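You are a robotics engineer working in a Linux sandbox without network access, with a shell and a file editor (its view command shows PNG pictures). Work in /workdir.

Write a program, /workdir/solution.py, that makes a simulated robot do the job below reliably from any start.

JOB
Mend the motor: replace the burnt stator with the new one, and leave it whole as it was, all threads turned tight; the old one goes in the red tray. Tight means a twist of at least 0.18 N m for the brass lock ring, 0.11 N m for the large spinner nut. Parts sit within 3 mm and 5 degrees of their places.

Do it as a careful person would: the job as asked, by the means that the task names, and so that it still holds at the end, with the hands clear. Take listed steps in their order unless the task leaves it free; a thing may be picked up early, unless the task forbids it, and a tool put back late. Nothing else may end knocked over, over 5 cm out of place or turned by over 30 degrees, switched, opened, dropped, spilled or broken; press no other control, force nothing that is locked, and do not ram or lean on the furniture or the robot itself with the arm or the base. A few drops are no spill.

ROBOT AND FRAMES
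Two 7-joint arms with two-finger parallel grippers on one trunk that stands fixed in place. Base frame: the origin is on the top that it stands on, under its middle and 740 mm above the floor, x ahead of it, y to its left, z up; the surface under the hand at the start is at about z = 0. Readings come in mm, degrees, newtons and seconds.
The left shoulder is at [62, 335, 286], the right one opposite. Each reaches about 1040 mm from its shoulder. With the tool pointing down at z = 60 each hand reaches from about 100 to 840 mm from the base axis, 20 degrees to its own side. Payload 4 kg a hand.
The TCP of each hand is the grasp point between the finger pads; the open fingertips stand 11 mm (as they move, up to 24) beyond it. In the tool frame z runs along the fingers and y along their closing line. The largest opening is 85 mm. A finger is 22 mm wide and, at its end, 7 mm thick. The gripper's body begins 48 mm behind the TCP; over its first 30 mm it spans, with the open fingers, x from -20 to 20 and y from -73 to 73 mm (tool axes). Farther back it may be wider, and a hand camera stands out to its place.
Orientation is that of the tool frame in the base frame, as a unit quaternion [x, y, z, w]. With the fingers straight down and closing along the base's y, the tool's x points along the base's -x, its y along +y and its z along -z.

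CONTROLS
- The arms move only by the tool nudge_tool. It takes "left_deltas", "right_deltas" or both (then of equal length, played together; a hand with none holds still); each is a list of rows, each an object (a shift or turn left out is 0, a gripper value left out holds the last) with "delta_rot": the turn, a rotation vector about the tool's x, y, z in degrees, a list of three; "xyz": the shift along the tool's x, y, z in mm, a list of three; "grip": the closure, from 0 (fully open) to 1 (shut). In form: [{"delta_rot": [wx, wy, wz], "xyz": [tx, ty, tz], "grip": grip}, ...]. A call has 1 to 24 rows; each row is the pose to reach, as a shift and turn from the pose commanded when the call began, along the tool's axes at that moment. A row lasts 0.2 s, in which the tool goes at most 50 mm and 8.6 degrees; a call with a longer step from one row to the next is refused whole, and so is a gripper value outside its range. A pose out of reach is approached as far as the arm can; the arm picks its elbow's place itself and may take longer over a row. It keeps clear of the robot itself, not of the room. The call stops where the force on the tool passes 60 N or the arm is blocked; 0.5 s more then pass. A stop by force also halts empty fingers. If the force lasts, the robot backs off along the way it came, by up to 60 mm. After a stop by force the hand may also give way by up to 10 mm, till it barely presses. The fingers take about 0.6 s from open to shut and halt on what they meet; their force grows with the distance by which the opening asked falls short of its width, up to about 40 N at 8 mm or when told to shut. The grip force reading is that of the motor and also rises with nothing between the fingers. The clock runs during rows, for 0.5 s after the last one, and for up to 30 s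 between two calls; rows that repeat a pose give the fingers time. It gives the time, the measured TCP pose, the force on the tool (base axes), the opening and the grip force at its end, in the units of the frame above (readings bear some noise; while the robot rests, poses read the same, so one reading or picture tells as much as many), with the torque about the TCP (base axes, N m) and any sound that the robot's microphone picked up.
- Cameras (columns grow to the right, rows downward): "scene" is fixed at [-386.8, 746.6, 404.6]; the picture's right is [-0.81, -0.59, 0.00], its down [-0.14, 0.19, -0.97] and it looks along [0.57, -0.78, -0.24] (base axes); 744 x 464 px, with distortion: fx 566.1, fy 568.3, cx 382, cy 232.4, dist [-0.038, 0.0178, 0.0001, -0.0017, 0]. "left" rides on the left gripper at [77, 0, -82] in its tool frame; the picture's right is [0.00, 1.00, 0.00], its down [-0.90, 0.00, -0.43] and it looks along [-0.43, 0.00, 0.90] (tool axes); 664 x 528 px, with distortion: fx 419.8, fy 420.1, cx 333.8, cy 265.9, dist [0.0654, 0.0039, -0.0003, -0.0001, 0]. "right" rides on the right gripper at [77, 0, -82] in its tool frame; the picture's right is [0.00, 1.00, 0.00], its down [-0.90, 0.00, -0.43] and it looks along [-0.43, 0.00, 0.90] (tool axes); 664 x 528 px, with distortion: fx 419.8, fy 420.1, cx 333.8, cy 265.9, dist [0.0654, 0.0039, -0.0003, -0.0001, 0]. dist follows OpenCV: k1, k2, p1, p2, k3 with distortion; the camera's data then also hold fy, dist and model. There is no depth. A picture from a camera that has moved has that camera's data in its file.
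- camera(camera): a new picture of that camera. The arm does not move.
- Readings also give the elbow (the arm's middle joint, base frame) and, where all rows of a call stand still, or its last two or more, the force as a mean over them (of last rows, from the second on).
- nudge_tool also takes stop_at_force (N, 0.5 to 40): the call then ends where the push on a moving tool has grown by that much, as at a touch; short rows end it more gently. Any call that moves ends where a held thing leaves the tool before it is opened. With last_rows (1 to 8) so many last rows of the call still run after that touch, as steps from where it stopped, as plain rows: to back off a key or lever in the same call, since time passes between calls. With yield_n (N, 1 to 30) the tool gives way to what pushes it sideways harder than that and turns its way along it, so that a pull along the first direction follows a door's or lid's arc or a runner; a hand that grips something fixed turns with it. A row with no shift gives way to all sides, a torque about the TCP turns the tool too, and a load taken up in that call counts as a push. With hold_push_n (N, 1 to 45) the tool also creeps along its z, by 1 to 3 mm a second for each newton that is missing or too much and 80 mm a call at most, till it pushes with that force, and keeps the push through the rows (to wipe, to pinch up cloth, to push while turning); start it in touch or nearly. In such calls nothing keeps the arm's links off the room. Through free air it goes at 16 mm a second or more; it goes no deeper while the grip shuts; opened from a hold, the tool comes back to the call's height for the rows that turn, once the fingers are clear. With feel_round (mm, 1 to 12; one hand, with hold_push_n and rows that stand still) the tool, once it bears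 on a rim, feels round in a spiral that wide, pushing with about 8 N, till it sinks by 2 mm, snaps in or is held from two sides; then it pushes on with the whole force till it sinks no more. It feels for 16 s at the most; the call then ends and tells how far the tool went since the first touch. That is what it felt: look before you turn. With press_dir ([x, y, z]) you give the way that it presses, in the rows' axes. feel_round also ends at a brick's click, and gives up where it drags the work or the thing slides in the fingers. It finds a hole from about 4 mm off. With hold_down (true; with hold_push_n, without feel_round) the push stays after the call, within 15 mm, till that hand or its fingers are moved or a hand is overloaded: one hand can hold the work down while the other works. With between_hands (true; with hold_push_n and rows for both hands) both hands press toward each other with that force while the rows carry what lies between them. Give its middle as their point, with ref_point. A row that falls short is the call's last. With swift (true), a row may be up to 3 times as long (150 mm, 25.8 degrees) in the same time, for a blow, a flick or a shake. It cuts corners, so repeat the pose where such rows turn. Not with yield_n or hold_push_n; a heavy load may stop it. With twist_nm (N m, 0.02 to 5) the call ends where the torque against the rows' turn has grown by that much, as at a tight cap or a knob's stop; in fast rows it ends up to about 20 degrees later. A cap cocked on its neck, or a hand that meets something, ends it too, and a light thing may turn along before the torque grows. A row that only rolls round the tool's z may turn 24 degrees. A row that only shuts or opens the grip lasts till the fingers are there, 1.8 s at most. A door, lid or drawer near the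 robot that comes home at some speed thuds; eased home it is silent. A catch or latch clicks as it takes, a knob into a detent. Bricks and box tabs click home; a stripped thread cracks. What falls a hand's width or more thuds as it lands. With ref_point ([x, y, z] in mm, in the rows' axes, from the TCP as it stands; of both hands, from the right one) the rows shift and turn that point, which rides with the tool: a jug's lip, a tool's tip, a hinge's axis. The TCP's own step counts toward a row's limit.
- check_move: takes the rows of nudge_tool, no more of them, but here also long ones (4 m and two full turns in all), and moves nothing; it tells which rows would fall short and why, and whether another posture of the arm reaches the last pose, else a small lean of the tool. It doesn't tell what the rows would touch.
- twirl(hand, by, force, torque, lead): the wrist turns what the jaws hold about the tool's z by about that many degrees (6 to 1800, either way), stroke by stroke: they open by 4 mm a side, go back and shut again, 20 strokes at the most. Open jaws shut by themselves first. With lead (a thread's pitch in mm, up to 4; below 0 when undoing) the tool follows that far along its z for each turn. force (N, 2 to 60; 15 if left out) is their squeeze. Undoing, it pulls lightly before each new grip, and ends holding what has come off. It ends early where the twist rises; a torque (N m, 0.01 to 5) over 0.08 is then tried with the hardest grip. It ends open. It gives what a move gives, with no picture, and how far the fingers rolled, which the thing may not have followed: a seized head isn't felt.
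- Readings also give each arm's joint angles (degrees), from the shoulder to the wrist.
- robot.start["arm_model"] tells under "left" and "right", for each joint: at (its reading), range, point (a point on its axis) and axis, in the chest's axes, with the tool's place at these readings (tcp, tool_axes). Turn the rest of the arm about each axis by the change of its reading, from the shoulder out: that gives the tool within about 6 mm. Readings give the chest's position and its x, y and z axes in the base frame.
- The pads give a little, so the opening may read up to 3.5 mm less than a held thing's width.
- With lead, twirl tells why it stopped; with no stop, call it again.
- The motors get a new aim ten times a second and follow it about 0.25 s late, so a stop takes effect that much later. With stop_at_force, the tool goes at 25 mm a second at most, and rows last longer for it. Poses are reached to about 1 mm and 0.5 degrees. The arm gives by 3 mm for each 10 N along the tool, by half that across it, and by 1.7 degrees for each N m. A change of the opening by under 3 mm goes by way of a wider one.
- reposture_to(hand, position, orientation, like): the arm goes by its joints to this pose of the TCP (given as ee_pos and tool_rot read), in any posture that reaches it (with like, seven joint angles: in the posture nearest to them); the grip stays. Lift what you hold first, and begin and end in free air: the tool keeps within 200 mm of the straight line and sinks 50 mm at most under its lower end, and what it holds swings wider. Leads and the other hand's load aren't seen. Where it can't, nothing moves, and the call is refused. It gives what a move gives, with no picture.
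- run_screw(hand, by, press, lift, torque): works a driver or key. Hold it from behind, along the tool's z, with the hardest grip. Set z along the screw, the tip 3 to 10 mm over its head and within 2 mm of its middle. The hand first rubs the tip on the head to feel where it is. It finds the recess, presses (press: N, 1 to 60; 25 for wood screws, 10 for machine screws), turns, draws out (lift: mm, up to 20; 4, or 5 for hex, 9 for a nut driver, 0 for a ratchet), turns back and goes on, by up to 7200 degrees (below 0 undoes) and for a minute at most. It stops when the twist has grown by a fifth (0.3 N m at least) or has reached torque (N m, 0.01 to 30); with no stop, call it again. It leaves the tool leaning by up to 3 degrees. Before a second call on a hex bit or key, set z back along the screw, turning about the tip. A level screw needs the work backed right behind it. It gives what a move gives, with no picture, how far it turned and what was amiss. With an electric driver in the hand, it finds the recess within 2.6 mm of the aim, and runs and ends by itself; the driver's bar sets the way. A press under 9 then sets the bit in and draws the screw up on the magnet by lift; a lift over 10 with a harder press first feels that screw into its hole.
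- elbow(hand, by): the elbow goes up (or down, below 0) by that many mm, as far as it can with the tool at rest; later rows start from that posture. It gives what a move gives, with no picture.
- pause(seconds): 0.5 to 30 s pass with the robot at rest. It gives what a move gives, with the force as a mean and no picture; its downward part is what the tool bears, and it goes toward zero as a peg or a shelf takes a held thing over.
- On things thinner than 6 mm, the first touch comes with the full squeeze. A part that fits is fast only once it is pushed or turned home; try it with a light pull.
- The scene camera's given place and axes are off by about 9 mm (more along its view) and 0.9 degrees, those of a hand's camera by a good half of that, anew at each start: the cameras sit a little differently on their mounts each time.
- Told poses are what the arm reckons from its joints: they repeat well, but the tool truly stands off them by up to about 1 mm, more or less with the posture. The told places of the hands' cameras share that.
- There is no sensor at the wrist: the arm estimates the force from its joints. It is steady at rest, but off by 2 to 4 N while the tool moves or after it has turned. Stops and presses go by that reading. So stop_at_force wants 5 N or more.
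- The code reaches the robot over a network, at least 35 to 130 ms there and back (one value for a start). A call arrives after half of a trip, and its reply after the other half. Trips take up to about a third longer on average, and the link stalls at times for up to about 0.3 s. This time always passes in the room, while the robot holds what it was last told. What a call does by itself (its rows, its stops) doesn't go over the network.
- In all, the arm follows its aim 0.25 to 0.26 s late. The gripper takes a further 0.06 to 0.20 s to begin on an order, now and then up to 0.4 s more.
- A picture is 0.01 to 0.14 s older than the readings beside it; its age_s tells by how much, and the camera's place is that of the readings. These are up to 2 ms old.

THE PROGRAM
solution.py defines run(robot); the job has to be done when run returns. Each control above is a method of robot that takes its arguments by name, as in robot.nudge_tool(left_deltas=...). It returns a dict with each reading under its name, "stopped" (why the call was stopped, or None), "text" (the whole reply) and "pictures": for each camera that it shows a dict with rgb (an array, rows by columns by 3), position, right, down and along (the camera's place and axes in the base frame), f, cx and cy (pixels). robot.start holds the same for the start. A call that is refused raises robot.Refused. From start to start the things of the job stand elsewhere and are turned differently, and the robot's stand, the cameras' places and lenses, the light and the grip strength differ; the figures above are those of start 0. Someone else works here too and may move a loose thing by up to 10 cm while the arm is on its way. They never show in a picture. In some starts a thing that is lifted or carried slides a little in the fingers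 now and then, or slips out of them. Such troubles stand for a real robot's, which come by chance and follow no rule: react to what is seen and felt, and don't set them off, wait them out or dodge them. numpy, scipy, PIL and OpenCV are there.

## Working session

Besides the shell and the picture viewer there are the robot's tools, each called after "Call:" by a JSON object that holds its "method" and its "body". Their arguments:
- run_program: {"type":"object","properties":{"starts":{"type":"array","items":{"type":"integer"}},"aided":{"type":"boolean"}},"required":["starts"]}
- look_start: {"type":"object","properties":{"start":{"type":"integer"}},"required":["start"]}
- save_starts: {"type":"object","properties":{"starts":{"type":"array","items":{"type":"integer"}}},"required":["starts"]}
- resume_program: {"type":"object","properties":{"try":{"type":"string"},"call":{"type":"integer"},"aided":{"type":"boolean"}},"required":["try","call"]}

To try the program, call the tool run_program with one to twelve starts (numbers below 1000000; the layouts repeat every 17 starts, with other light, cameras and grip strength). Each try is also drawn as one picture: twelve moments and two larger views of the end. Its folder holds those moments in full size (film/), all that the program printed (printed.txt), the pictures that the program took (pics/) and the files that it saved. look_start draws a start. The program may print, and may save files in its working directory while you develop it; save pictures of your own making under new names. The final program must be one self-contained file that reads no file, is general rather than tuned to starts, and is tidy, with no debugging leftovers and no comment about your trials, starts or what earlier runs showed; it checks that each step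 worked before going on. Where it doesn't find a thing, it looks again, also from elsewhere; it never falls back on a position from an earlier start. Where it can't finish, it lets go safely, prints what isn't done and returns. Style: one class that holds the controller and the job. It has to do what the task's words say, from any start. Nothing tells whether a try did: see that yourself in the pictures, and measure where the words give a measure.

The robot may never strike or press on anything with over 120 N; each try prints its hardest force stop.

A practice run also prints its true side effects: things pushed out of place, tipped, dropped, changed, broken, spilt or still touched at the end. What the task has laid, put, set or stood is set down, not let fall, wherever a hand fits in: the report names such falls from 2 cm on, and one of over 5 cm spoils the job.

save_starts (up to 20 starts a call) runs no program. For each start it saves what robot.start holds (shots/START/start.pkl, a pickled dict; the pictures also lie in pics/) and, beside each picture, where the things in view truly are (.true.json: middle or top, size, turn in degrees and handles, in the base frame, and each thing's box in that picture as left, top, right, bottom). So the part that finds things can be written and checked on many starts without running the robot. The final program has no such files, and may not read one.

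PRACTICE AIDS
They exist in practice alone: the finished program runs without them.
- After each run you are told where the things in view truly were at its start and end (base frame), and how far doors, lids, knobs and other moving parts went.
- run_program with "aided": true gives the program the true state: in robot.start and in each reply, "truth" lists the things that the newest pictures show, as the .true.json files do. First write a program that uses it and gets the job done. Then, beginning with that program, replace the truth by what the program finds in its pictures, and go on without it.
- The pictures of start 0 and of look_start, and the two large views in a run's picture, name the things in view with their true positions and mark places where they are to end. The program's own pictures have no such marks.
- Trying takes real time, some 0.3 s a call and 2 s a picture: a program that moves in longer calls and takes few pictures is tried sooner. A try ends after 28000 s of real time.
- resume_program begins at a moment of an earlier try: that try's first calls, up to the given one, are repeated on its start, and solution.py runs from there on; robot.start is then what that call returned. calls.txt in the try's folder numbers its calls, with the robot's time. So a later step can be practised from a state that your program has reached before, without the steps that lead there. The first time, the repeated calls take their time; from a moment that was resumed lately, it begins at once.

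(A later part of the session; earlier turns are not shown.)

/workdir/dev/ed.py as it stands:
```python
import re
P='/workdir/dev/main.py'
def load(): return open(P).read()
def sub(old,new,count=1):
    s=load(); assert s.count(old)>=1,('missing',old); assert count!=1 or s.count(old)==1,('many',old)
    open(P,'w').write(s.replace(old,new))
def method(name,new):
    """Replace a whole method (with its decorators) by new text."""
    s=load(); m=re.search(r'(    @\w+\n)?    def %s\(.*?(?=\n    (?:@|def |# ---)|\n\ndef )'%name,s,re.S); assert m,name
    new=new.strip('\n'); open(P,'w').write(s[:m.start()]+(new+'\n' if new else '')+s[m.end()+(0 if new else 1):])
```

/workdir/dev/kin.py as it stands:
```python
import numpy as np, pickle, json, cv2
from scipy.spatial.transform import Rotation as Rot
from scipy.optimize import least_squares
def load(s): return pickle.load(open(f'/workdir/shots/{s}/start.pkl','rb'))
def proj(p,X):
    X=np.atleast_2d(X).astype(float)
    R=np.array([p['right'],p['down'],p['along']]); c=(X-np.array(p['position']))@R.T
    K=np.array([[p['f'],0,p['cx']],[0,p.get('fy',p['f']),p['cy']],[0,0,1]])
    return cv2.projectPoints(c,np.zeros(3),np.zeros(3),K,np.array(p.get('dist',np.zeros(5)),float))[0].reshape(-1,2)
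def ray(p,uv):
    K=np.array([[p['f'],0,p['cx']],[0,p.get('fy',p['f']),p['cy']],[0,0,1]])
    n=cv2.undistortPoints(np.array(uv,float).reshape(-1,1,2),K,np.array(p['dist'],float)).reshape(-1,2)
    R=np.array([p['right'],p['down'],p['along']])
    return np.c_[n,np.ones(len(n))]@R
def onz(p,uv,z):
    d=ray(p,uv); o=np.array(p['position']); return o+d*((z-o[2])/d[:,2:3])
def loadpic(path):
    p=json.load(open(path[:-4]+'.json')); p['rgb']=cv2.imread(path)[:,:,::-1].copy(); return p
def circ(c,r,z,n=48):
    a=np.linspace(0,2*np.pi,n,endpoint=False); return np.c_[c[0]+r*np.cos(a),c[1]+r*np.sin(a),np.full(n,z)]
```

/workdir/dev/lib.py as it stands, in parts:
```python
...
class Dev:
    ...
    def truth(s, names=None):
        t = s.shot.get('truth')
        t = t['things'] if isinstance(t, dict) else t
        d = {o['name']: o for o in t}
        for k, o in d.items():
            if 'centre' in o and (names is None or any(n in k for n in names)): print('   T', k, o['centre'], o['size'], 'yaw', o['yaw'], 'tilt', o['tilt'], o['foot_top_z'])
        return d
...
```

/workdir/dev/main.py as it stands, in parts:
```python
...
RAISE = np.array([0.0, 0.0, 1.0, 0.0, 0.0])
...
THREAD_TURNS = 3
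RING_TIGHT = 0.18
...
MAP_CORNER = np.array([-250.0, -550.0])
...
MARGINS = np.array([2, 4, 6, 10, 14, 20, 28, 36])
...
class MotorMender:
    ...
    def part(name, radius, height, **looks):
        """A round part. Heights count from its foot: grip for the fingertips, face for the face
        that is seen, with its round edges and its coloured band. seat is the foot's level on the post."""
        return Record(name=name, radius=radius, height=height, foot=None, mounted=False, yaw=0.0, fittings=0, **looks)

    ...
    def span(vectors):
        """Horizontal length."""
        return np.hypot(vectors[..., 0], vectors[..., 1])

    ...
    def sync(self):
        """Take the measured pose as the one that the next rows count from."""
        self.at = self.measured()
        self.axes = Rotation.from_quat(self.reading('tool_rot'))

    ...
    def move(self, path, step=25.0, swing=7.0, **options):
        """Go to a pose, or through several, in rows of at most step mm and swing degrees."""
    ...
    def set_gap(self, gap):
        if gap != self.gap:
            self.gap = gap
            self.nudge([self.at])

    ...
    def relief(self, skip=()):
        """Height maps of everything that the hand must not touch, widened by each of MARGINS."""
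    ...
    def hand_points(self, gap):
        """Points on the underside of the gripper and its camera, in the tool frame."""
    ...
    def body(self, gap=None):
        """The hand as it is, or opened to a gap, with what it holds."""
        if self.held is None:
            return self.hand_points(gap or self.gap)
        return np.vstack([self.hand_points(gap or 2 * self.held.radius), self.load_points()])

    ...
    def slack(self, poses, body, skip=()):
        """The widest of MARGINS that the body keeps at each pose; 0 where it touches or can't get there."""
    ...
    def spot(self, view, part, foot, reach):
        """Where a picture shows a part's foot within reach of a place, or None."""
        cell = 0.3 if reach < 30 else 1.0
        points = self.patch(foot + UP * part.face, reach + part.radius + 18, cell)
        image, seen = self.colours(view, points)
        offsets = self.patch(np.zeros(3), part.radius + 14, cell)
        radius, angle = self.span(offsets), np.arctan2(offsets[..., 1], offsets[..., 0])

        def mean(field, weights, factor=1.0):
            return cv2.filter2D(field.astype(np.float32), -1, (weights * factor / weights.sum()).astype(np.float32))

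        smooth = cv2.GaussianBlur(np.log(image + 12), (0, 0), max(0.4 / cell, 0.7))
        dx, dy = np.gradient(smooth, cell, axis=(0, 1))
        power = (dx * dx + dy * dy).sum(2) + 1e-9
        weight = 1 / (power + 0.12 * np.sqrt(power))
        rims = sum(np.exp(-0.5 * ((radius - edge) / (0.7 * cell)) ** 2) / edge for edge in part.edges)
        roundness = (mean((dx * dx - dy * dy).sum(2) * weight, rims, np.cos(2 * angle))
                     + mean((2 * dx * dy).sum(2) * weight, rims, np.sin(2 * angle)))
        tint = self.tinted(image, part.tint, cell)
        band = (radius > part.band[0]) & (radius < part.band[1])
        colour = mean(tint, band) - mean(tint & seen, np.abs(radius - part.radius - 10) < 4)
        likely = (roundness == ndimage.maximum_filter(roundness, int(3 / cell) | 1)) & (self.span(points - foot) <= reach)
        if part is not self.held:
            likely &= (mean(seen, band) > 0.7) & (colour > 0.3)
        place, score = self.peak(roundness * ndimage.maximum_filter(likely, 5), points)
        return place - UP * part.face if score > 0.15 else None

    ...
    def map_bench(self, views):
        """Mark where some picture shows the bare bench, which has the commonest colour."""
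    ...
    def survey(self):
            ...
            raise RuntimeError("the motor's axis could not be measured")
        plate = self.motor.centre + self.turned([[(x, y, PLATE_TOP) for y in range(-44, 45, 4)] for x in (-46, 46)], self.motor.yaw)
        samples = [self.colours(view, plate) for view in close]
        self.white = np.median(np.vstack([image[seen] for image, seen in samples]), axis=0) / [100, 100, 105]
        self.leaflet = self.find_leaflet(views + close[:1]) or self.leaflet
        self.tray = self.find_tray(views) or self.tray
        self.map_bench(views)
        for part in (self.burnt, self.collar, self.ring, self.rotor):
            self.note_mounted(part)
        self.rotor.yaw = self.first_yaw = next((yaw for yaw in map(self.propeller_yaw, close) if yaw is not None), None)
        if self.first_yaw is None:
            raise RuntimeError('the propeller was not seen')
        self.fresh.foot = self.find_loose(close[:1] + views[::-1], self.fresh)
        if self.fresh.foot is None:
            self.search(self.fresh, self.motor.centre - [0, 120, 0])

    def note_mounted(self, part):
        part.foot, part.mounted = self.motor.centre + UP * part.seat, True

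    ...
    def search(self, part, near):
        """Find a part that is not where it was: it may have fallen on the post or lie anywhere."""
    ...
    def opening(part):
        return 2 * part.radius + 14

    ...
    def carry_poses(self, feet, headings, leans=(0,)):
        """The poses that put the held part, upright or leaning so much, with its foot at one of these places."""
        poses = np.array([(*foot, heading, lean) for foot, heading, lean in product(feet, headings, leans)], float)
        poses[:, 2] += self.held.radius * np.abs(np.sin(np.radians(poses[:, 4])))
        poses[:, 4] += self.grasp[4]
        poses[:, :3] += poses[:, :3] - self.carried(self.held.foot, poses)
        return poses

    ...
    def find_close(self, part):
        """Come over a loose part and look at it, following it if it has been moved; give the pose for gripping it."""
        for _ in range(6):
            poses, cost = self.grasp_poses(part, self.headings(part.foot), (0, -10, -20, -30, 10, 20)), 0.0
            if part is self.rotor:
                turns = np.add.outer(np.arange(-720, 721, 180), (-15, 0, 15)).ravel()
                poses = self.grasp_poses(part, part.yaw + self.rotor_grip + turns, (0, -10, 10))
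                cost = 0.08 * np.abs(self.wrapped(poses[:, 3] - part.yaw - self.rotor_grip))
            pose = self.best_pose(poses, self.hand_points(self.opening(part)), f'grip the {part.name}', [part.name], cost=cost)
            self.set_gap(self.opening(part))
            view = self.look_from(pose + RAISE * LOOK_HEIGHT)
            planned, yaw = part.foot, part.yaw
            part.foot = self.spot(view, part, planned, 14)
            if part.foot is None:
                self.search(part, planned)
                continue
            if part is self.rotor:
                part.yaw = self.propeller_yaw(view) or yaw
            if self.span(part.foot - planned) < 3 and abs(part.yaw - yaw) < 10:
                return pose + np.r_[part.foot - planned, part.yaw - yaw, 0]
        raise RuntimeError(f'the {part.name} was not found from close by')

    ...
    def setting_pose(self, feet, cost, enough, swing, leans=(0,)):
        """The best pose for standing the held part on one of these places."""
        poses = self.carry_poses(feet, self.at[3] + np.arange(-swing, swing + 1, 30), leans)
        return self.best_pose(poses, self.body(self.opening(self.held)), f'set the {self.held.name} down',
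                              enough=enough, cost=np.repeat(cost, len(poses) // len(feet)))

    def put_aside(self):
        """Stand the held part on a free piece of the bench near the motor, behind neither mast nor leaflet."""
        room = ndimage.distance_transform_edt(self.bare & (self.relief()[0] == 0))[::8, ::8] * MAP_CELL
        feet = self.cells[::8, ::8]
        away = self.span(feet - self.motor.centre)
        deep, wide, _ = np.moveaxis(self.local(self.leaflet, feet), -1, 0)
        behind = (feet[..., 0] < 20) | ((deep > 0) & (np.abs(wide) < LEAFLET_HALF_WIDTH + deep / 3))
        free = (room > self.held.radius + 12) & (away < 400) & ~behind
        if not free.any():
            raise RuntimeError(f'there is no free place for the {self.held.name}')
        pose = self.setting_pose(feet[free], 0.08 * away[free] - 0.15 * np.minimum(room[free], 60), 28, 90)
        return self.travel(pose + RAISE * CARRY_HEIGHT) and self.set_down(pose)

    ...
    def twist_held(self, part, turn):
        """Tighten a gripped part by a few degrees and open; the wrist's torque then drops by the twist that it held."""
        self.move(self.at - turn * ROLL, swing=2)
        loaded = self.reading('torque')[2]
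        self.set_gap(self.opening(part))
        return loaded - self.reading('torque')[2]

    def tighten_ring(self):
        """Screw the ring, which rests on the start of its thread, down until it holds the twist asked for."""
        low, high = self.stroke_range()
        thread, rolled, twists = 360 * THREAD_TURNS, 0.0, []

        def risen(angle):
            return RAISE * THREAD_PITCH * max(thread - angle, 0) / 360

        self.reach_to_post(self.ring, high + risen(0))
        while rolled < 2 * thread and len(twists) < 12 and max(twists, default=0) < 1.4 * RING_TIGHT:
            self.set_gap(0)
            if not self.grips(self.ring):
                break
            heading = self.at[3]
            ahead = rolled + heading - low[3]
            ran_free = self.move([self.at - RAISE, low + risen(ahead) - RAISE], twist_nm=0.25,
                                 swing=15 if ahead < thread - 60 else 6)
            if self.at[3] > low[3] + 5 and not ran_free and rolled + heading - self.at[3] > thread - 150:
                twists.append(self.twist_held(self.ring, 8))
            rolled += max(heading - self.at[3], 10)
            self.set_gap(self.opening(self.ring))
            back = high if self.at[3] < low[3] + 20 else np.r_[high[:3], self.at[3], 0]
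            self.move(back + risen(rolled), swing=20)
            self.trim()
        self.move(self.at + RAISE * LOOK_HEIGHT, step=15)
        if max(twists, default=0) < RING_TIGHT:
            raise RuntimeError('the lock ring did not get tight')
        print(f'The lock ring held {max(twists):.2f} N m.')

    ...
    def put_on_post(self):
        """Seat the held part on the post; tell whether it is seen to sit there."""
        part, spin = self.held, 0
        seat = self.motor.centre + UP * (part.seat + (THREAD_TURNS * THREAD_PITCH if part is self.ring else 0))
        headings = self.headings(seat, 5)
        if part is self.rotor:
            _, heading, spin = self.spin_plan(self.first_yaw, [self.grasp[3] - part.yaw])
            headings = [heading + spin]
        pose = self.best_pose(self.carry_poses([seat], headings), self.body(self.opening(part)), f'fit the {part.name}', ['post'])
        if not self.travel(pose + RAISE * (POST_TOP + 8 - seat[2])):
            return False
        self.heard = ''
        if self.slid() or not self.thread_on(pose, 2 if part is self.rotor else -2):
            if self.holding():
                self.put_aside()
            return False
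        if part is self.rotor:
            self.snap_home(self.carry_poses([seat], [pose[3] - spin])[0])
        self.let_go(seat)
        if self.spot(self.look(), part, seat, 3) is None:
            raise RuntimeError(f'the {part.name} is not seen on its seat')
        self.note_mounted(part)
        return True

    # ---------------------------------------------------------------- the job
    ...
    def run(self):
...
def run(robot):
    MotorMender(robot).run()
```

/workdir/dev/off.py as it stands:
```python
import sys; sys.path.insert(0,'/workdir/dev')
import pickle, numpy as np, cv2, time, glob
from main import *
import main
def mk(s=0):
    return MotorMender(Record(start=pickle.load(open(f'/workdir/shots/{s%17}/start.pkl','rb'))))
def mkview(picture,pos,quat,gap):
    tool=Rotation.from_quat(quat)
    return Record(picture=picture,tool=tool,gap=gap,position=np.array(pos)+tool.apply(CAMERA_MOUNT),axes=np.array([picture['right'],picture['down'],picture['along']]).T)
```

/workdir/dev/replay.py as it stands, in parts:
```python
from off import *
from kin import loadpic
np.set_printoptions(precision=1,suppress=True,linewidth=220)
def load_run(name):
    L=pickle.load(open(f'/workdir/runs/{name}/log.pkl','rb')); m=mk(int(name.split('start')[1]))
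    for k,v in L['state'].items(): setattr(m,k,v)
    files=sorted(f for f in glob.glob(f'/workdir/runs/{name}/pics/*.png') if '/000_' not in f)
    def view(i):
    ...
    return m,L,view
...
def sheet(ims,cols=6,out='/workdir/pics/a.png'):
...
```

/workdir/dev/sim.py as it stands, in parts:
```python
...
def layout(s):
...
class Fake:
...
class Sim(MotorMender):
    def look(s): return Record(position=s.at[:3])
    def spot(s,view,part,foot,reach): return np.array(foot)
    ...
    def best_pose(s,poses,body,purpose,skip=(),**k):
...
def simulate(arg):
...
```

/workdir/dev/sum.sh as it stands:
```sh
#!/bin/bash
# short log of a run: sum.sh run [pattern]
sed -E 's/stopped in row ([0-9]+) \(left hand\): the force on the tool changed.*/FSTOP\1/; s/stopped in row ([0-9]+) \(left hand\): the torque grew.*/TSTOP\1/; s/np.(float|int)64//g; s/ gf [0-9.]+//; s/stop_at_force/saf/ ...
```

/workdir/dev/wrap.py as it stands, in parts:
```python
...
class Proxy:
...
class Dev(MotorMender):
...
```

```bash
cd /workdir/dev && export OMP_NUM_THREADS=1 && cat > /tmp/e.py <<'E'
import sys; sys.path.insert(0,'/workdir/dev')
from ed import *
sub("""            likely &= (mean(seen, band) > 0.7) & (colour > 0.3)
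""","""            on_post = self.span(points - self.motor.centre) < 3
            likely &= (mean(seen, band) > 0.7) & ((colour > 0.3) | (on_post & (roundness > 0.53)))
""")
sub("""        if self.spot(self.look(), part, seat, 3) is None:
            raise RuntimeError(f'the {part.name} is not seen on its seat')
        self.note_mounted(part)
        return True
""","""        self.note_mounted(part)
        if self.spot(self.look(), part, seat, 3) is None:
            self.search(part, seat)
        return part.mounted
""")
sub("""        pose = self.best_pose(self.carry_poses([seat], headings), self.body(self.opening(part)), f'fit the {part.name}', ['post'])
""","""        poses, body = self.carry_poses([seat], headings), self.body(self.opening(part))
        if abs(self.grasp[4]) > (15 if self.slack(poses, body, ['post']).any() else 5):
            self.put_aside()
            return False
        pose = self.best_pose(poses, body, f'fit the {part.name}', ['post'])
""")
sub('''        """Seat the held part on the post; tell whether it is seen to sit there."""''',
    '''        """Seat the held part on the post; tell whether it is seen to sit there.
        A part that is held awkwardly is put aside instead, to be gripped anew."""''')
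sub("(0, -10, -20, -30, 10, 20)), 0.0","range(-40, 31, 10)), 0.0")
sub("""            pose = self.best_pose(poses, self.hand_points(self.opening(part)), f'grip the {part.name}', [part.name], cost=cost)
            self.set_gap(self.opening(part))
""","""            gap = self.opening(part)
            if not self.slack(poses, self.hand_points(gap), [part.name]).any():
                gap -= 6
            pose = self.best_pose(poses, self.hand_points(gap), f'grip the {part.name}', [part.name], cost=cost)
            self.set_gap(gap)
""")
sub("""        free = (room > self.held.radius + 12) & (away < 400) & ~behind
        if not free.any():
            raise RuntimeError(f'there is no free place for the {self.held.name}')
        pose = self.setting_pose(feet[free], 0.08 * away[free] - 0.15 * np.minimum(room[free], 60), 28, 90)
""","""        in_reach = np.abs(self.span(feet - self.shoulders[self.hand]) - 480) < 215
        free = (room > self.held.radius + 12) & (away < 400) & in_reach & ~behind
        if not free.any():
            raise RuntimeError(f'there is no free place for the {self.held.name}')
        cost = 0.08 * away - 0.15 * np.minimum(room, 60) - 0.12 * np.minimum(self.span(feet - [40, 0, 0]), 150)
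        pose = self.setting_pose(feet[free], cost[free], 28, 90)
""")
E
python3 /tmp/e.py; python3 odd.py 021 022 | grep twists; python3 sim.py
```

```text
021_start1 elbow 1 twists 0.13 0.29
021_start11 elbow 1 twists 0.38
021_start13 elbow 0 twists 
021_start14 elbow 1 twists 0.08 0.29
021_start16 elbow 2 twists 0.01 0.03 0.37
021_start9 elbow 1 twists 0.41
022_start17 elbow 0 twists 0.10 0.45
022_start19 elbow 1 twists 0.24 0.59
022_start20 elbow 1 twists 0.21 0.36
022_start21 elbow 1 twists 
022_start22 elbow 1 twists 
022_start23 elbow 2 twists 0.02 0.38
022_start24 elbow 1 twists 0.12 0.43
022_start25 elbow 1 twists 0.39
022_start27 elbow 0 twists 0.08 0.25 0.36
022_start29 elbow 1 twists 0.20 0.35
022_start30 elbow 1 twists 
022_start32 elbow 1 twists 0.36
0 The motor is mended. cpu 17 n 149 zmax 126 roto[198.  26.] lock[ 166. -230.] coll[ 230. -198.] 
1 The motor is mended. cpu 21 n 150 zmax 126 roto[  54. -150.] lock[ 166. -230.] coll[166.  42.] 
2 The motor is mended. cpu 20 n 150 zmax 126 roto[262. -86.] lock[  54. -150.] coll[ 150. -230.] 
3 The motor is mended. cpu 18 n 149 zmax 126 roto[262. -22.] lock[ 182. -118.] coll[ 102. -118.] 
4 The motor is mended. cpu 18 n 150 zmax 126 roto[262. -22.] lock[ 166. -118.] coll[246. 138.] 
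5 The motor is mended. cpu 21 n 149 zmax 126 roto[262. -86.] lock[  54. -150.] coll[ 166. -214.] 
6 The motor is mended. cpu 20 n 172 zmax 126 roto[214. -38.] lock[ 118. -166.] coll[  38. -166.] grip the new stator:14 tilt -10; fit the new stator:14 tilt -10
7 The motor is mended. cpu 19 n 152 zmax 126 roto[ 166. -118.] lock[214. 106.] coll[  86. -150.] 
8 The motor is mended. cpu 20 n 152 zmax 126 roto[ 166. -118.] lock[230. 122.] coll[  86. -150.] 
9 The motor is mended. cpu 20 n 179 zmax 126 roto[182. -70.] lock[  86. -134.] coll[  22. -150.] grip the new stator:14 tilt -10; fit the new stator:14 tilt -10
10 The motor is mended. cpu 19 n 149 zmax 126 roto[198.  26.] lock[  54. -150.] coll[ 214. -230.] 
11 The motor is mended. cpu 20 n 179 zmax 215 roto[214. -22.] lock[ 150. -102.] coll[ 102. -166.] 
12 The motor is mended. cpu 20 n 150 zmax 126 roto[278.  -6.] lock[ 166. -118.] coll[ 230. -118.] 
13 The motor is mended. cpu 18 n 152 zmax 160 roto[134.  74.] lock[ 102. -214.] coll[ 134. -182.] set the collar down:6; set the burnt stator down:14 tilt -6; grip the new stator:20 tilt -10; fit the new stator:36 tilt -10
14 The motor is mended. cpu 19 n 150 zmax 126 roto[ 262. -214.] lock[182. -70.] coll[ 198. -326.] 
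15 The motor is mended. cpu 18 n 149 zmax 126 roto[ 262. -134.] lock[ 166. -230.] coll[198.  26.] 
16 The motor is mended. cpu 20 n 182 zmax 215 roto[ 150. -102.] lock[  22. -134.] coll[ 214. -214.] 
```

View /workdir/pics/a.png

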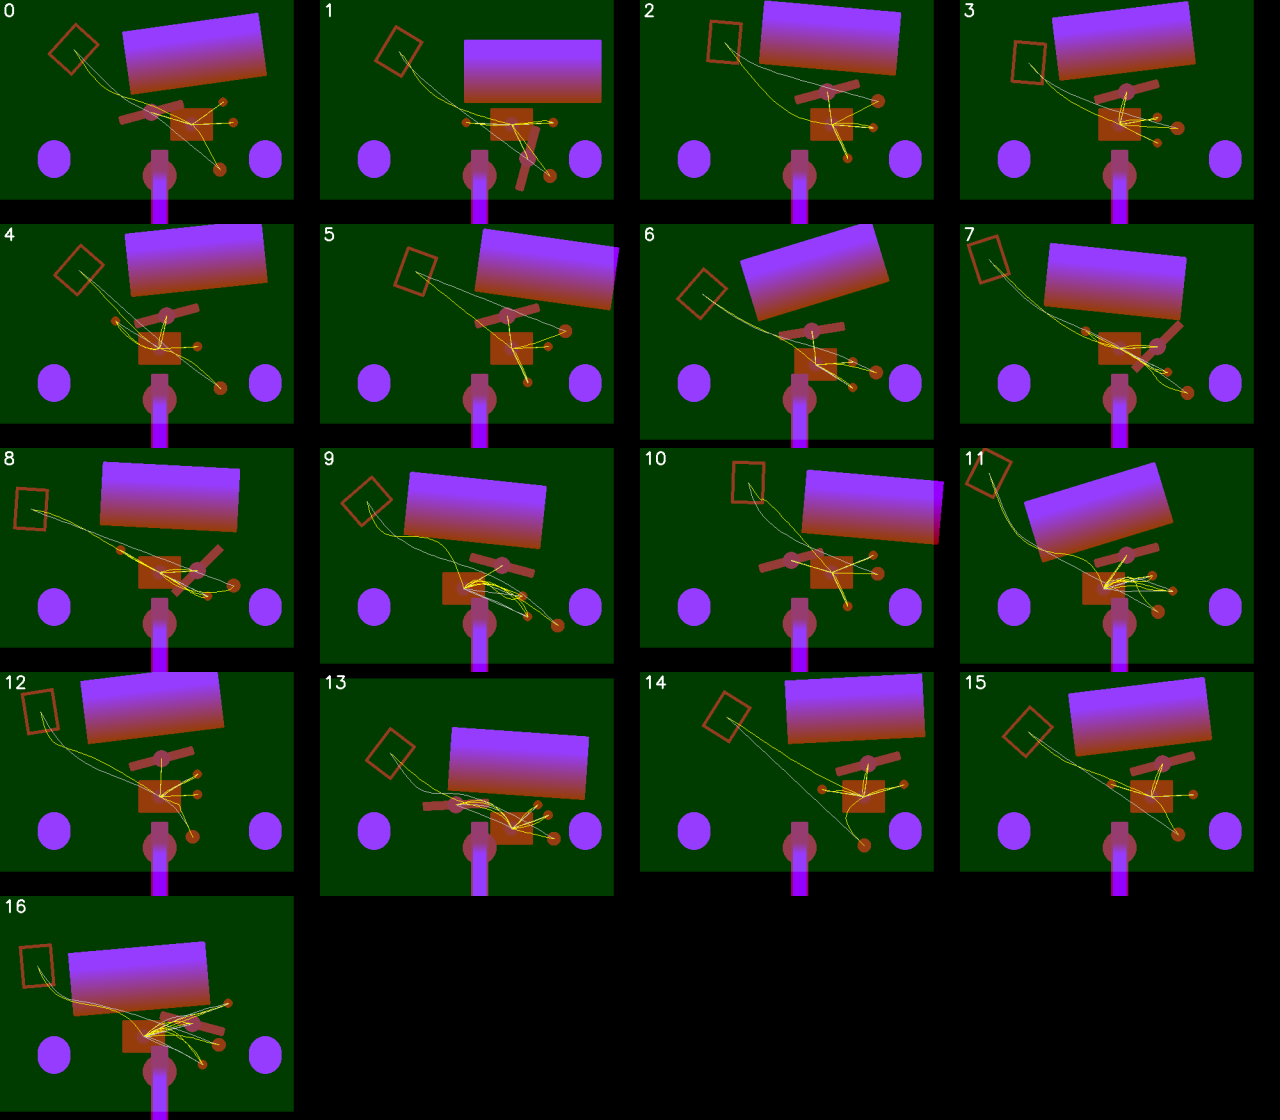

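```bash
cd /workdir/dev && export OMP_NUM_THREADS=1 && cat > /tmp/a.py <<'E'
import sys,os; sys.path.insert(0,'/workdir/dev')
from replay import *
from sim import *
ims=[]
class S2(Sim):
    def survey(s):
        super().survey(); s.bare=s.real
    def setting_pose(s,feet,cost,enough,swing,leans=(0,)):
        if s.held is s.collar:
            h=s.relief()[0]
            im=np.dstack([np.clip(h,0,255),s.bare*60,(h>0)*150]).astype(np.uint8).copy()
            for sw,ln,r in ((180,(0,-6,-12,6),4),(90,(0,),2)):
                poses=s.carry_poses(feet,s.at[3]+np.arange(-sw,sw+1,15 if r==4 else 30),ln); sl=s.slack(poses,s.body(s.opening(s.held))).reshape(len(feet),-1).max(1)
                print(sw,len(feet),[(int(k),int((sl>=k).sum())) for k in MARGINS])
                for f,k in zip(feet,sl):
                    c=((f[:2]-MAP_CORNER)/2).astype(int)
                    if k or r==4: cv2.circle(im,(int(c[1]),int(c[0])),r if k else 1,(90,90,90) if not k else (255,255,255) if r==2 else (0,255,255) if k>=10 else (0,120,255),-1)
            ims.append(cv2.resize(im[50:400,25:525][::-1,::-1],None,fx=1.5,fy=1.5)); raise RuntimeError('x')
        return super().setting_pose(feet,cost,enough,swing,leans)
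    def withdraw(s): pass
for n in ('021_start13','022_start30'):
    r,L,view=load_run(n); r.map_bench([view(i) for i in range(4)])
    f=Fake(pickle.load(open(f'/workdir/shots/13/start.pkl','rb'))); m=S2(f); f.m=m; m.L=layout(13); m.puts=[]; m.snap=None; m.notes=[]; m.real=r.bare
    m.run(); print(m.puts)
sheet(ims,2)
E
python3 /tmp/a.py
```

```text
180 22 [(2, 18), (4, 18), (6, 18), (10, 16), (14, 16), (20, 11), (28, 8), (36, 2)]
90 22 [(2, 7), (4, 5), (6, 4), (10, 3), (14, 2), (20, 0), (28, 0), (36, 0)]
Stopped: x. Not done: take the collar off, put the burnt stator in the tray, fit the new stator, fit the collar, fit the lock ring, tighten the lock ring, fit the rotor, tighten the spinner nut.
[('roto', array([134.,  74.])), ('lock', array([ 102., -214.]))]
180 23 [(2, 19), (4, 19), (6, 19), (10, 17), (14, 17), (20, 12), (28, 9), (36, 2)]
90 23 [(2, 7), (4, 5), (6, 4), (10, 3), (14, 2), (20, 0), (28, 0), (36, 0)]
Stopped: x. Not done: take the collar off, put the burnt stator in the tray, fit the new stator, fit the collar, fit the lock ring, tighten the lock ring, fit the rotor, tighten the spinner nut.
[('roto', array([134.,  74.])), ('lock', array([ 102., -214.]))]
```

View /workdir/pics/a.png

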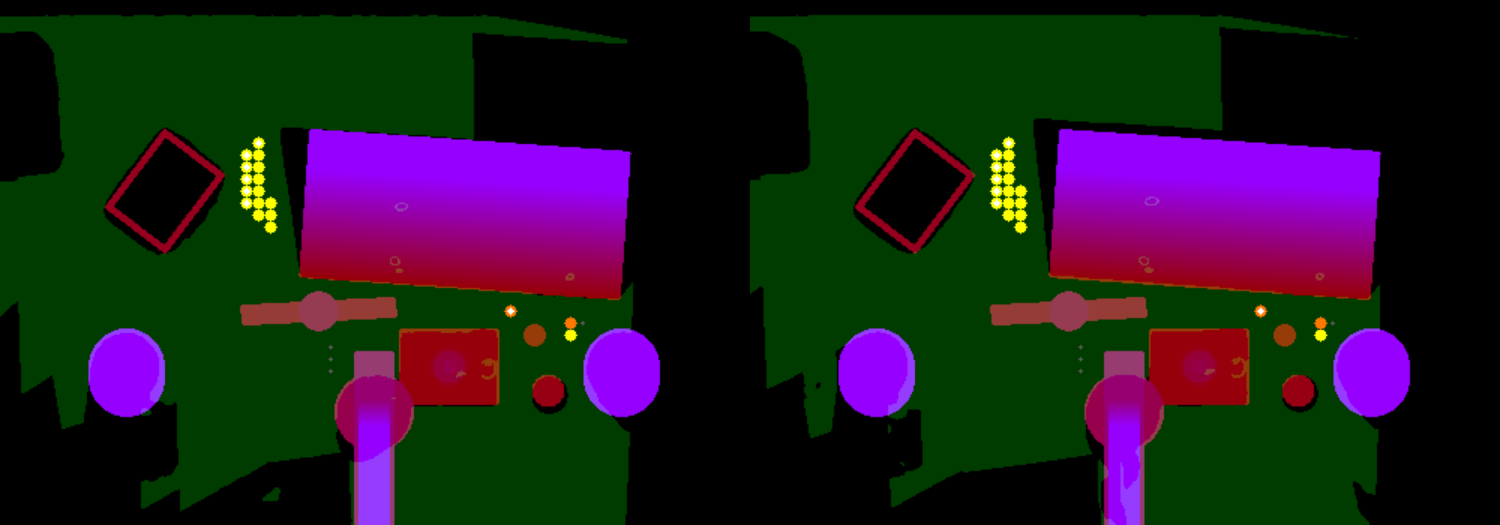

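```bash
cd /workdir/dev && cat e3.py; cat seg.sh; grep -n -B8 -A6 '< twist_held' ../runs/022_start19/log.txt | cut -c1-200
```

```text
def run(robot):
    d = Dev(Proxy(robot)); d.views = []; d.spots = []
    d.sync(); d.gap = 0
    P = d.at.copy(); P[4] = 0
    def show(a, look=True):
        t = d.reading('torque')[2]; g = d.reading('finger_gap'); f = d.reading('contact_force'); ex = []
        if look:
            d.look(); T = d.robot.truth
            ex = ['nut', T['large spinner nut']['yaw'], 'bell', T['rotor bell']['yaw'], 'prop', T['long propeller']['yaw']]
        print(a, d.measured()[2:4], 'T', t, 'gap', g, *ex)
    d.set_gap(63); d.move(P + 41 * RAISE + 8.4 * ROLL); d.set_gap(36)
    for turn, sw in ((4, 2), (6, 2), (8, 2), (10, 2), (6, 6), (8, 8), (10, 10), (6, 6), (8, 8), (10, 10)):
        d.set_gap(0); t0 = d.reading('torque')[2]; g = d.reading('finger_gap')
        if sw > 2: d.nudge([d.at - turn * ROLL])
        else: d.move(d.at - turn * ROLL, swing=sw)
        t1 = d.reading('torque')[2]; g1 = d.reading('finger_gap'); d.set_gap(36); show((turn, sw, 'rise %.2f drop %.2f' % (t1 - t0, t1 - d.reading('torque')[2]), float(g), float(g1)))
        d.move(np.r_[d.at[:3], d.robot.truth['large spinner nut']['yaw'] + 22.5, 0])
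    for tq in (0.12, 0.14, 0.16):
        d.reply = d.robot.twirl(hand='left', by=40, force=30, torque=tq, lead=1)
        print(d.reply['text'].split('clock')[0][:400], [k for k in d.reply if not k.startswith(('left', 'right'))], d.reply['stopped']); show(tq)
    d.sync(); d.move(d.at + 60 * RAISE)
#!/bin/bash
# seg.sh run from to
/workdir/dev/sum.sh $1 | awk -v a=$2 -v b=$3 '$1+0>=a{f=1} $1+0>b{exit} f' | grep -v '^> best' | sed -E 's/ Tz [-0-9.]+//; s/ t [0-9.]+//; s/nudge l //; s/ q \[[^]]*\]//' | cut -c1-${4:-170}
350-214 nudge l 22 {'twist_nm': 0.25} t 374.1 [159.9, -100.1, 88.3] az -131.7 F [1.7, -1.5, 2.1] Tz 0.17 gap 25.5 gf 32.8 q [93, 35, 24, 105, -20, 44, 73]
351-215 nudge l 1  t 375.1 [160.0, -100.2, 86.8] az -131.8 F [0.9, -3.2, -0.6] Tz -0.09 gap 40.8 gf 0.0 q [93, 36, 24, 105, -20, 44, 73]
352-216 nudge l 8  t 377.7 [159.8, -100.1, 87.6] az -11.8 F [-1.3, 0.6, -0.4] Tz -0.02 gap 40.8 gf 0.0 q [112, 44, 56, 106, -45, 55, -24]
353-217 nudge l 1  t 378.9 [159.8, -100.1, 87.6] az -11.8 F [-1.9, 1.0, -0.4] Tz 0.06 gap 25.5 gf 32.9 q [112, 44, 56, 106, -45, 55, -24]
354-218 nudge l 22 {'twist_nm': 0.25} t 381.7 [160.3, -100.5, 87.2] az -48.0 F [2.0, -0.2, -1.1] Tz -0.19 gap 24.1 gf 33.4 q [107, 41, 47, 106, -38, 50, 6] stopped in row 8 (left hand): the torque gre
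355-> twist_held lock ring 
356-219 nudge l 6  t 383.5 [160.3, -100.6, 87.1] az -55.0 F [1.4, -0.2, -0.5] Tz 0.11 gap 24.5 gf 32.7 q [106, 40, 45, 106, -37, 49, 12]
357-220 nudge l 1  t 384.4 [160.3, -100.5, 87.1] az -55.5 F [2.7, 0.1, 0.2] Tz -0.13 gap 40.5 gf 0.0 q [106, 40, 45, 106, -37, 49, 12]
358:< twist_held 0.24
359-221 nudge l 2  t 385.4 [160.1, -100.0, 87.6] az -55.5 F [3.2, 0.6, -0.5] Tz -0.07 gap 40.5 gf 0.1 q [106, 40, 45, 106, -36, 49, 12]
360-222 nudge l 1  t 386.4 [160.0, -100.1, 87.6] az -55.4 F [2.4, -0.4, 0.6] Tz -0.13 gap 24.5 gf 32.7 q [106, 40, 45, 106, -36, 49, 12]
361-223 nudge l 14 {'twist_nm': 0.25} t 387.2 [160.0, -100.2, 87.6] az -56.3 F [-2.6, -0.5, -0.8] Tz -0.09 gap 24.1 gf 33.0 q [106, 40, 44, 106, -36, 49, 13] stopped in row 2 (left hand): the torque g
362-> twist_held lock ring 
363-224 nudge l 6  t 388.9 [160.1, -100.3, 87.5] az -62.9 F [-1.0, -1.3, 0.1] Tz 0.82 gap 24.5 gf 32.6 q [104, 39, 42, 106, -34, 48, 18]
364-225 nudge l 1  t 389.9 [160.1, -100.3, 87.5] az -63.9 F [-1.3, 0.1, -0.2] Tz 0.23 gap 40.5 gf 0.0 q [104, 39, 42, 106, -34, 48, 19]
365:< twist_held 0.59
366-226 nudge l 2  t 390.8 [160.1, -100.3, 87.5] az -63.9 F [-1.4, 0.3, 0.0] Tz 0.22 gap 40.5 gf 0.1 q [104, 39, 42, 106, -34, 48, 19]
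367-227 nudge l 7  t 392.8 [159.8, -99.7, 173.2] az -63.9 F [-1.2, -1.6, -1.1] Tz 0.23 gap 40.5 gf 0.0 q [109, 31, 48, 101, -26, 60, 12]
368-> transfer rotor f
369-> pick_loose rotor
370-> best_pose    
371-< best_pose [ 261.8 -117.5   45.   -75.9    0. ]
```

```bash
cd /workdir/dev && cat > e4.py <<'E'

def run(robot):
    d = Dev(Proxy(robot)); d.views = []; d.spots = []
    d.sync(); d.gap = 40
    P = d.at.copy(); P[4] = 0
    for k, turn in enumerate((0, 8, 8, 8, 12, 16, 24)):
        if turn:
            d.set_gap(0); t = d.twist_held(d.ring, turn)
        else: t = 0
        d.move(P); d.look(); T = d.robot.truth['brass lock ring']
        print(turn, 'twist %.2f' % t, T['yaw'], T['centre'], d.heard)
    d.move(d.at + 60 * RAISE)
E
cat main.py wrap.py e4.py > ../solution.py
```

```text
(no output)
```

Call:
{"method": "resume_program", "body": {"try": "022_start19", "call": 226, "aided": true}}

```text
start 19: the program ran to its end; ended at 427 s after 33 calls; force stops 0; side effects: none; picture: runs/023_start19/film.png
truly, at the start (base frame, mm): new stator middle [233.0, -245.0, 9.0], turned 145.0 degrees; long propeller middle [160.0, -100.0, 86.0], turned -75.0 degrees; blue washer middle [160.0, -100.0, 93.0], turned -90.0 degrees; rotor bell middle [160.0, -100.0, 71.0], turned -90.0 degrees; large spinner nut middle [160.0, -100.0, 108.0], turned -90.0 degrees; scrap top [417.0, 235.0, 4.0], turned 175.0 degrees; leaflet middle [431.0, -95.0, 133.0], turned -95.0 degrees; orange wire reel middle [530.0, -660.0, 25.0], turned -90.0 degrees; red tray middle [417.0, 235.0, 14.0], turned 175.0 degrees
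truly, at the end (base frame, mm): new stator middle [160.0, -100.0, 48.0], turned 71.0 degrees; white spacer collar middle [161.0, -100.0, 60.0], turned -100.0 degrees; long propeller middle [262.0, -118.0, 49.0], turned -75.0 degrees; blue washer middle [262.0, -118.0, 56.0], turned -90.0 degrees; brass lock ring middle [160.0, -100.0, 67.0], turned -40.0 degrees; rotor bell middle [262.0, -118.0, 34.0], turned -90.0 degrees; large spinner nut middle [262.0, -118.0, 71.0], turned -90.0 degrees; burnt stator middle [417.0, 235.0, 13.0], turned 60.0 degrees; scrap top [417.0, 235.0, 4.0], turned 175.0 degrees; leaflet middle [431.0, -95.0, 133.0], turned -95.0 degrees; red tray middle [417.0, 235.0, 14.0], turned 175.0 degrees
0 twist 0.00 -37.0 [160.0, -100.0, 67.0] 
8 twist 0.28 -37.0 [160.0, -100.0, 67.0] 
8 twist 0.27 -38.0 [160.0, -100.0, 67.0] 
8 twist 0.15 -38.0 [160.0, -100.0, 67.0] 
12 twist 0.33 -39.0 [160.0, -100.0, 67.0] 
16 twist 0.20 -39.0 [160.0, -100.0, 67.0] 
24 twist -0.10 -40.0 [160.0, -100.0, 67.0]
```

```bash
cd /workdir/dev && cat > t8.py <<'E'
import sys,re,glob,os,pickle,numpy as np
np.set_printoptions(precision=2,suppress=True,linewidth=220)
A=[]
def parse(l):
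    m=re.match(r'(\d+) nudge l (\d+) (.*) t ([\d.]+) (\[.*?\]) az (\S+) F (\[.*?\]) Tz (\S+) gap (\S+)',l)
    return m and dict(n=int(m[1]),rows=int(m[2]),opt=m[3],p=np.array(eval(m[5])),az=float(m[6]),F=np.array(eval(m[7])),T=float(m[8]),gap=float(m[9]),stop='stopped' in l)
for d in sorted(sum([glob.glob(f'/workdir/runs/{p}_*') for p in sys.argv[1:]],[])):
    txt=open(d+'/log.txt').read()
    if '> tighten_ring' not in txt: continue
    seg=txt.split('> tighten_ring')[1].split('> transfer')[0]
    C=[c for c in map(parse,seg.split('\n')) if c]
    out=[]; rolled=0
    for a,b in zip(C,C[1:]):
        if a['gap']<30 and b['gap']<30: rolled+=(a['az']-b['az']+60)%360-60
        if a['gap']<30<b['gap']:
            k='twist' in a['opt']
            if k: A.append((a['T']-b['T'],np.linalg.norm(a['p']-b['p']),a['az']-b['az']))
            else: out.append('%.0f: %.2f spring %.1f gap %.1f'%(rolled,a['T']-b['T'],a['az']-b['az'],a['gap']))
    print(os.path.basename(d),' | '.join(out))
A=np.array(A); print(len(A)); print(np.percentile(A,[0,1,5,25,50,75,95,99,100],axis=0).T)
for lo,hi in((0,.4),(.4,.8),(.8,1.2),(1.2,3)):
    k=(A[:,1]>=lo)&(A[:,1]<hi); print(lo,hi,k.sum(),A[k,0].mean().round(2),A[k,0].std().round(3))
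E
python3 t8.py 016 021 022; grep -A3 'twist_held l' ../runs/023_start19/log.txt | grep -v '^--\|^>' | cut -c1-125
```

```text
016_start6 1095: 0.08 spring 0.0 gap 24.1 | 1116: 0.13 spring 0.5 gap 24.1 | 1145: 0.30 spring 0.8 gap 24.4
016_start9 1119: -0.01 spring 0.0 gap 24.1 | 1172: 0.39 spring 0.6 gap 24.4
021_start1 1106: 0.13 spring 0.0 gap 24.0 | 1119: 0.29 spring 0.6 gap 24.0
021_start11 1141: 0.38 spring 0.5 gap 26.1
021_start14 1114: 0.08 spring 0.4 gap 24.0 | 1123: 0.29 spring 0.9 gap 24.0
021_start16 953: 0.01 spring 0.0 gap 24.3 | 1038: 0.03 spring 0.0 gap 25.9 | 1144: 0.37 spring 0.8 gap 24.0
021_start9 1167: 0.41 spring 0.6 gap 24.4
022_start17 1102: 0.10 spring 0.5 gap 24.4 | 1116: 0.45 spring 1.0 gap 24.4
022_start19 1124: 0.24 spring 0.5 gap 24.5 | 1132: 0.59 spring 1.0 gap 24.5
022_start20 1121: 0.21 spring 0.5 gap 24.1 | 1129: 0.36 spring 0.5 gap 24.4
022_start23 993: 0.02 spring 0.0 gap 24.1 | 1141: 0.38 spring 0.9 gap 25.2
022_start24 1110: 0.12 spring 0.5 gap 23.9 | 1119: 0.43 spring 0.6 gap 23.9
022_start25 1114: 0.39 spring 0.5 gap 24.0
022_start27 1105: 0.08 spring 0.5 gap 26.0 | 1149: 0.25 spring 0.6 gap 25.2 | 1158: 0.36 spring 0.5 gap 26.0
022_start29 1106: 0.20 spring 0.5 gap 25.6 | 1114: 0.35 spring 0.5 gap 25.3
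022_start32 1130: 0.36 spring 0.9 gap 24.4
192
[[-0.17 -0.15 -0.11 -0.04  0.    0.05  0.15  0.22  0.29]
 [ 0.    0.    0.    0.1   1.02  1.3   1.6   1.94  2.  ]
 [-0.7  -0.61 -0.54 -0.1   0.    0.    0.2   0.3   0.6 ]]
0 0.4 71 0.01 0.06
0.4 0.8 2 0.04 0.115
0.8 1.2 52 -0.0 0.077
1.2 3 67 0.02 0.089
4 nudge l 6  t 394.8 [159.8, -100.3, 87.4] az -71.0 F [0.5, -1.3, -0.2] Tz 0.48 gap 25.5 gf 32.5 q [103, 38, 40, 106, -32, 47
5 nudge l 1  t 395.9 [159.8, -100.3, 87.4] az -71.6 F [-0.2, -0.9, 0.4] Tz 0.2 gap 40.5 gf 0.0 q [103, 38, 39, 106, -32, 47, 
< twist_held 0.27999999999999997
9 nudge l 6  t 399.8 [159.8, -100.1, 87.5] az -71.3 F [-2.6, -2.1, 0.1] Tz 0.53 gap 25.2 gf 32.2 q [103, 38, 40, 106, -33, 47
10 nudge l 1  t 401.0 [159.8, -100.1, 87.5] az -71.8 F [-0.8, -2.0, -0.2] Tz 0.26 gap 40.5 gf 0.0 q [103, 38, 40, 106, -33, 4
< twist_held 0.27
14 nudge l 6  t 405.1 [159.8, -100.2, 87.8] az -71.2 F [-1.6, -1.6, 1.0] Tz 0.37 gap 25.2 gf 32.7 q [104, 39, 40, 106, -34, 4
15 nudge l 1  t 406.1 [159.8, -100.2, 87.8] az -71.7 F [-1.0, -1.4, 0.2] Tz 0.22 gap 40.5 gf 0.0 q [104, 39, 40, 106, -33, 48
< twist_held 0.15
19 nudge l 8  t 410.6 [159.8, -99.9, 88.3] az -75.1 F [0.6, -1.3, 0.8] Tz 0.4 gap 25.5 gf 33.0 q [102, 38, 39, 106, -32, 47, 
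20 nudge l 1  t 411.9 [159.9, -99.9, 88.3] az -75.6 F [0.6, -2.1, 0.4] Tz 0.07 gap 40.5 gf 0.1 q [102, 38, 38, 106, -32, 47, 
< twist_held 0.33
24 nudge l 10  t 416.6 [159.9, -100.2, 88.0] az -79.4 F [-1.0, -2.0, -0.2] Tz 0.29 gap 25.8 gf 32.6 q [102, 38, 38, 106, -31,
25 nudge l 1  t 417.6 [159.9, -100.2, 88.0] az -80.0 F [-0.2, -2.1, -0.1] Tz 0.09 gap 39.4 gf 0.1 q [102, 38, 38, 106, -31, 4
< twist_held 0.19999999999999998
29 nudge l 14  t 423.5 [159.9, -100.1, 88.0] az -87.4 F [-1.7, -3.8, 0.6] Tz 0.06 gap 25.8 gf 33.3 q [100, 37, 35, 106, -29, 
30 nudge l 1  t 424.5 [159.9, -100.1, 88.0] az -88.1 F [-1.5, -2.7, 1.2] Tz 0.16 gap 40.1 gf 0.1 q [100, 37, 35, 106, -29, 46
< twist_held -0.1
```

```bash
cd /workdir/dev && export OMP_NUM_THREADS=1 && cat > /tmp/e.py <<'E'
import sys; sys.path.insert(0,'/workdir/dev')
from ed import *
sub("cost[free], 28, 90)","cost[free], 28, 120)")
sub('''down until it holds the twist asked for."""''','''down until it has twice held the twist asked for."""''')
sub("thread, rolled, twists = 360 * THREAD_TURNS, 0.0, []","thread, rolled, twists = 360 * THREAD_TURNS, 0.0, [0.0, 0.0]")
sub("len(twists) < 12 and max(twists, default=0) < 1.4 * RING_TIGHT:","len(twists) < 14 and twists[-2] < 1.25 * RING_TIGHT:")
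sub("                twists.append(self.twist_held(self.ring, 8))","                twists = sorted([*twists, self.twist_held(self.ring, 8)])")
sub("if max(twists, default=0) < RING_TIGHT:","if twists[-2] < RING_TIGHT:")
sub("{max(twists):.2f}","{twists[-2]:.2f}")
E
python3 /tmp/e.py; cat main.py wrap.py > ../solution.py; python3 -c "
from sim import *
print(simulate((13,0))[0]); print(simulate((16,0))[0])"
```

```text
13 Stopped: the new stator could not be brought to its place. Not done: f cpu 20 n 171 zmax 160 roto[  86. -214.] lock[278. 170.] coll[134.  74.] set the burnt stator down:14 tilt -6; grip the new stator:10 tilt -40; set the new stator down:14 tilt -40; grip the new stator:14 tilt -40; set the new stator down:14 tilt -40; grip the new stator:14 tilt -40; set the new stator down:14 tilt -40; grip the new stator:14 tilt -40; set the new stator down:14 tilt -40; grip the new stator:14 tilt -40; set the new stator down:14 tilt -40; grip the new stator:14 tilt -40; set the new stator down:14 tilt -40; grip the new stator:14 tilt -40; set the new stator down:14 tilt -40; grip the new stator:14 tilt -40; set the new stator down:14 tilt -40
16 The motor is mended. cpu 15 n 181 zmax 215 roto[ 150. -102.] lock[  22. -134.] coll[ 214. -214.] 
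```

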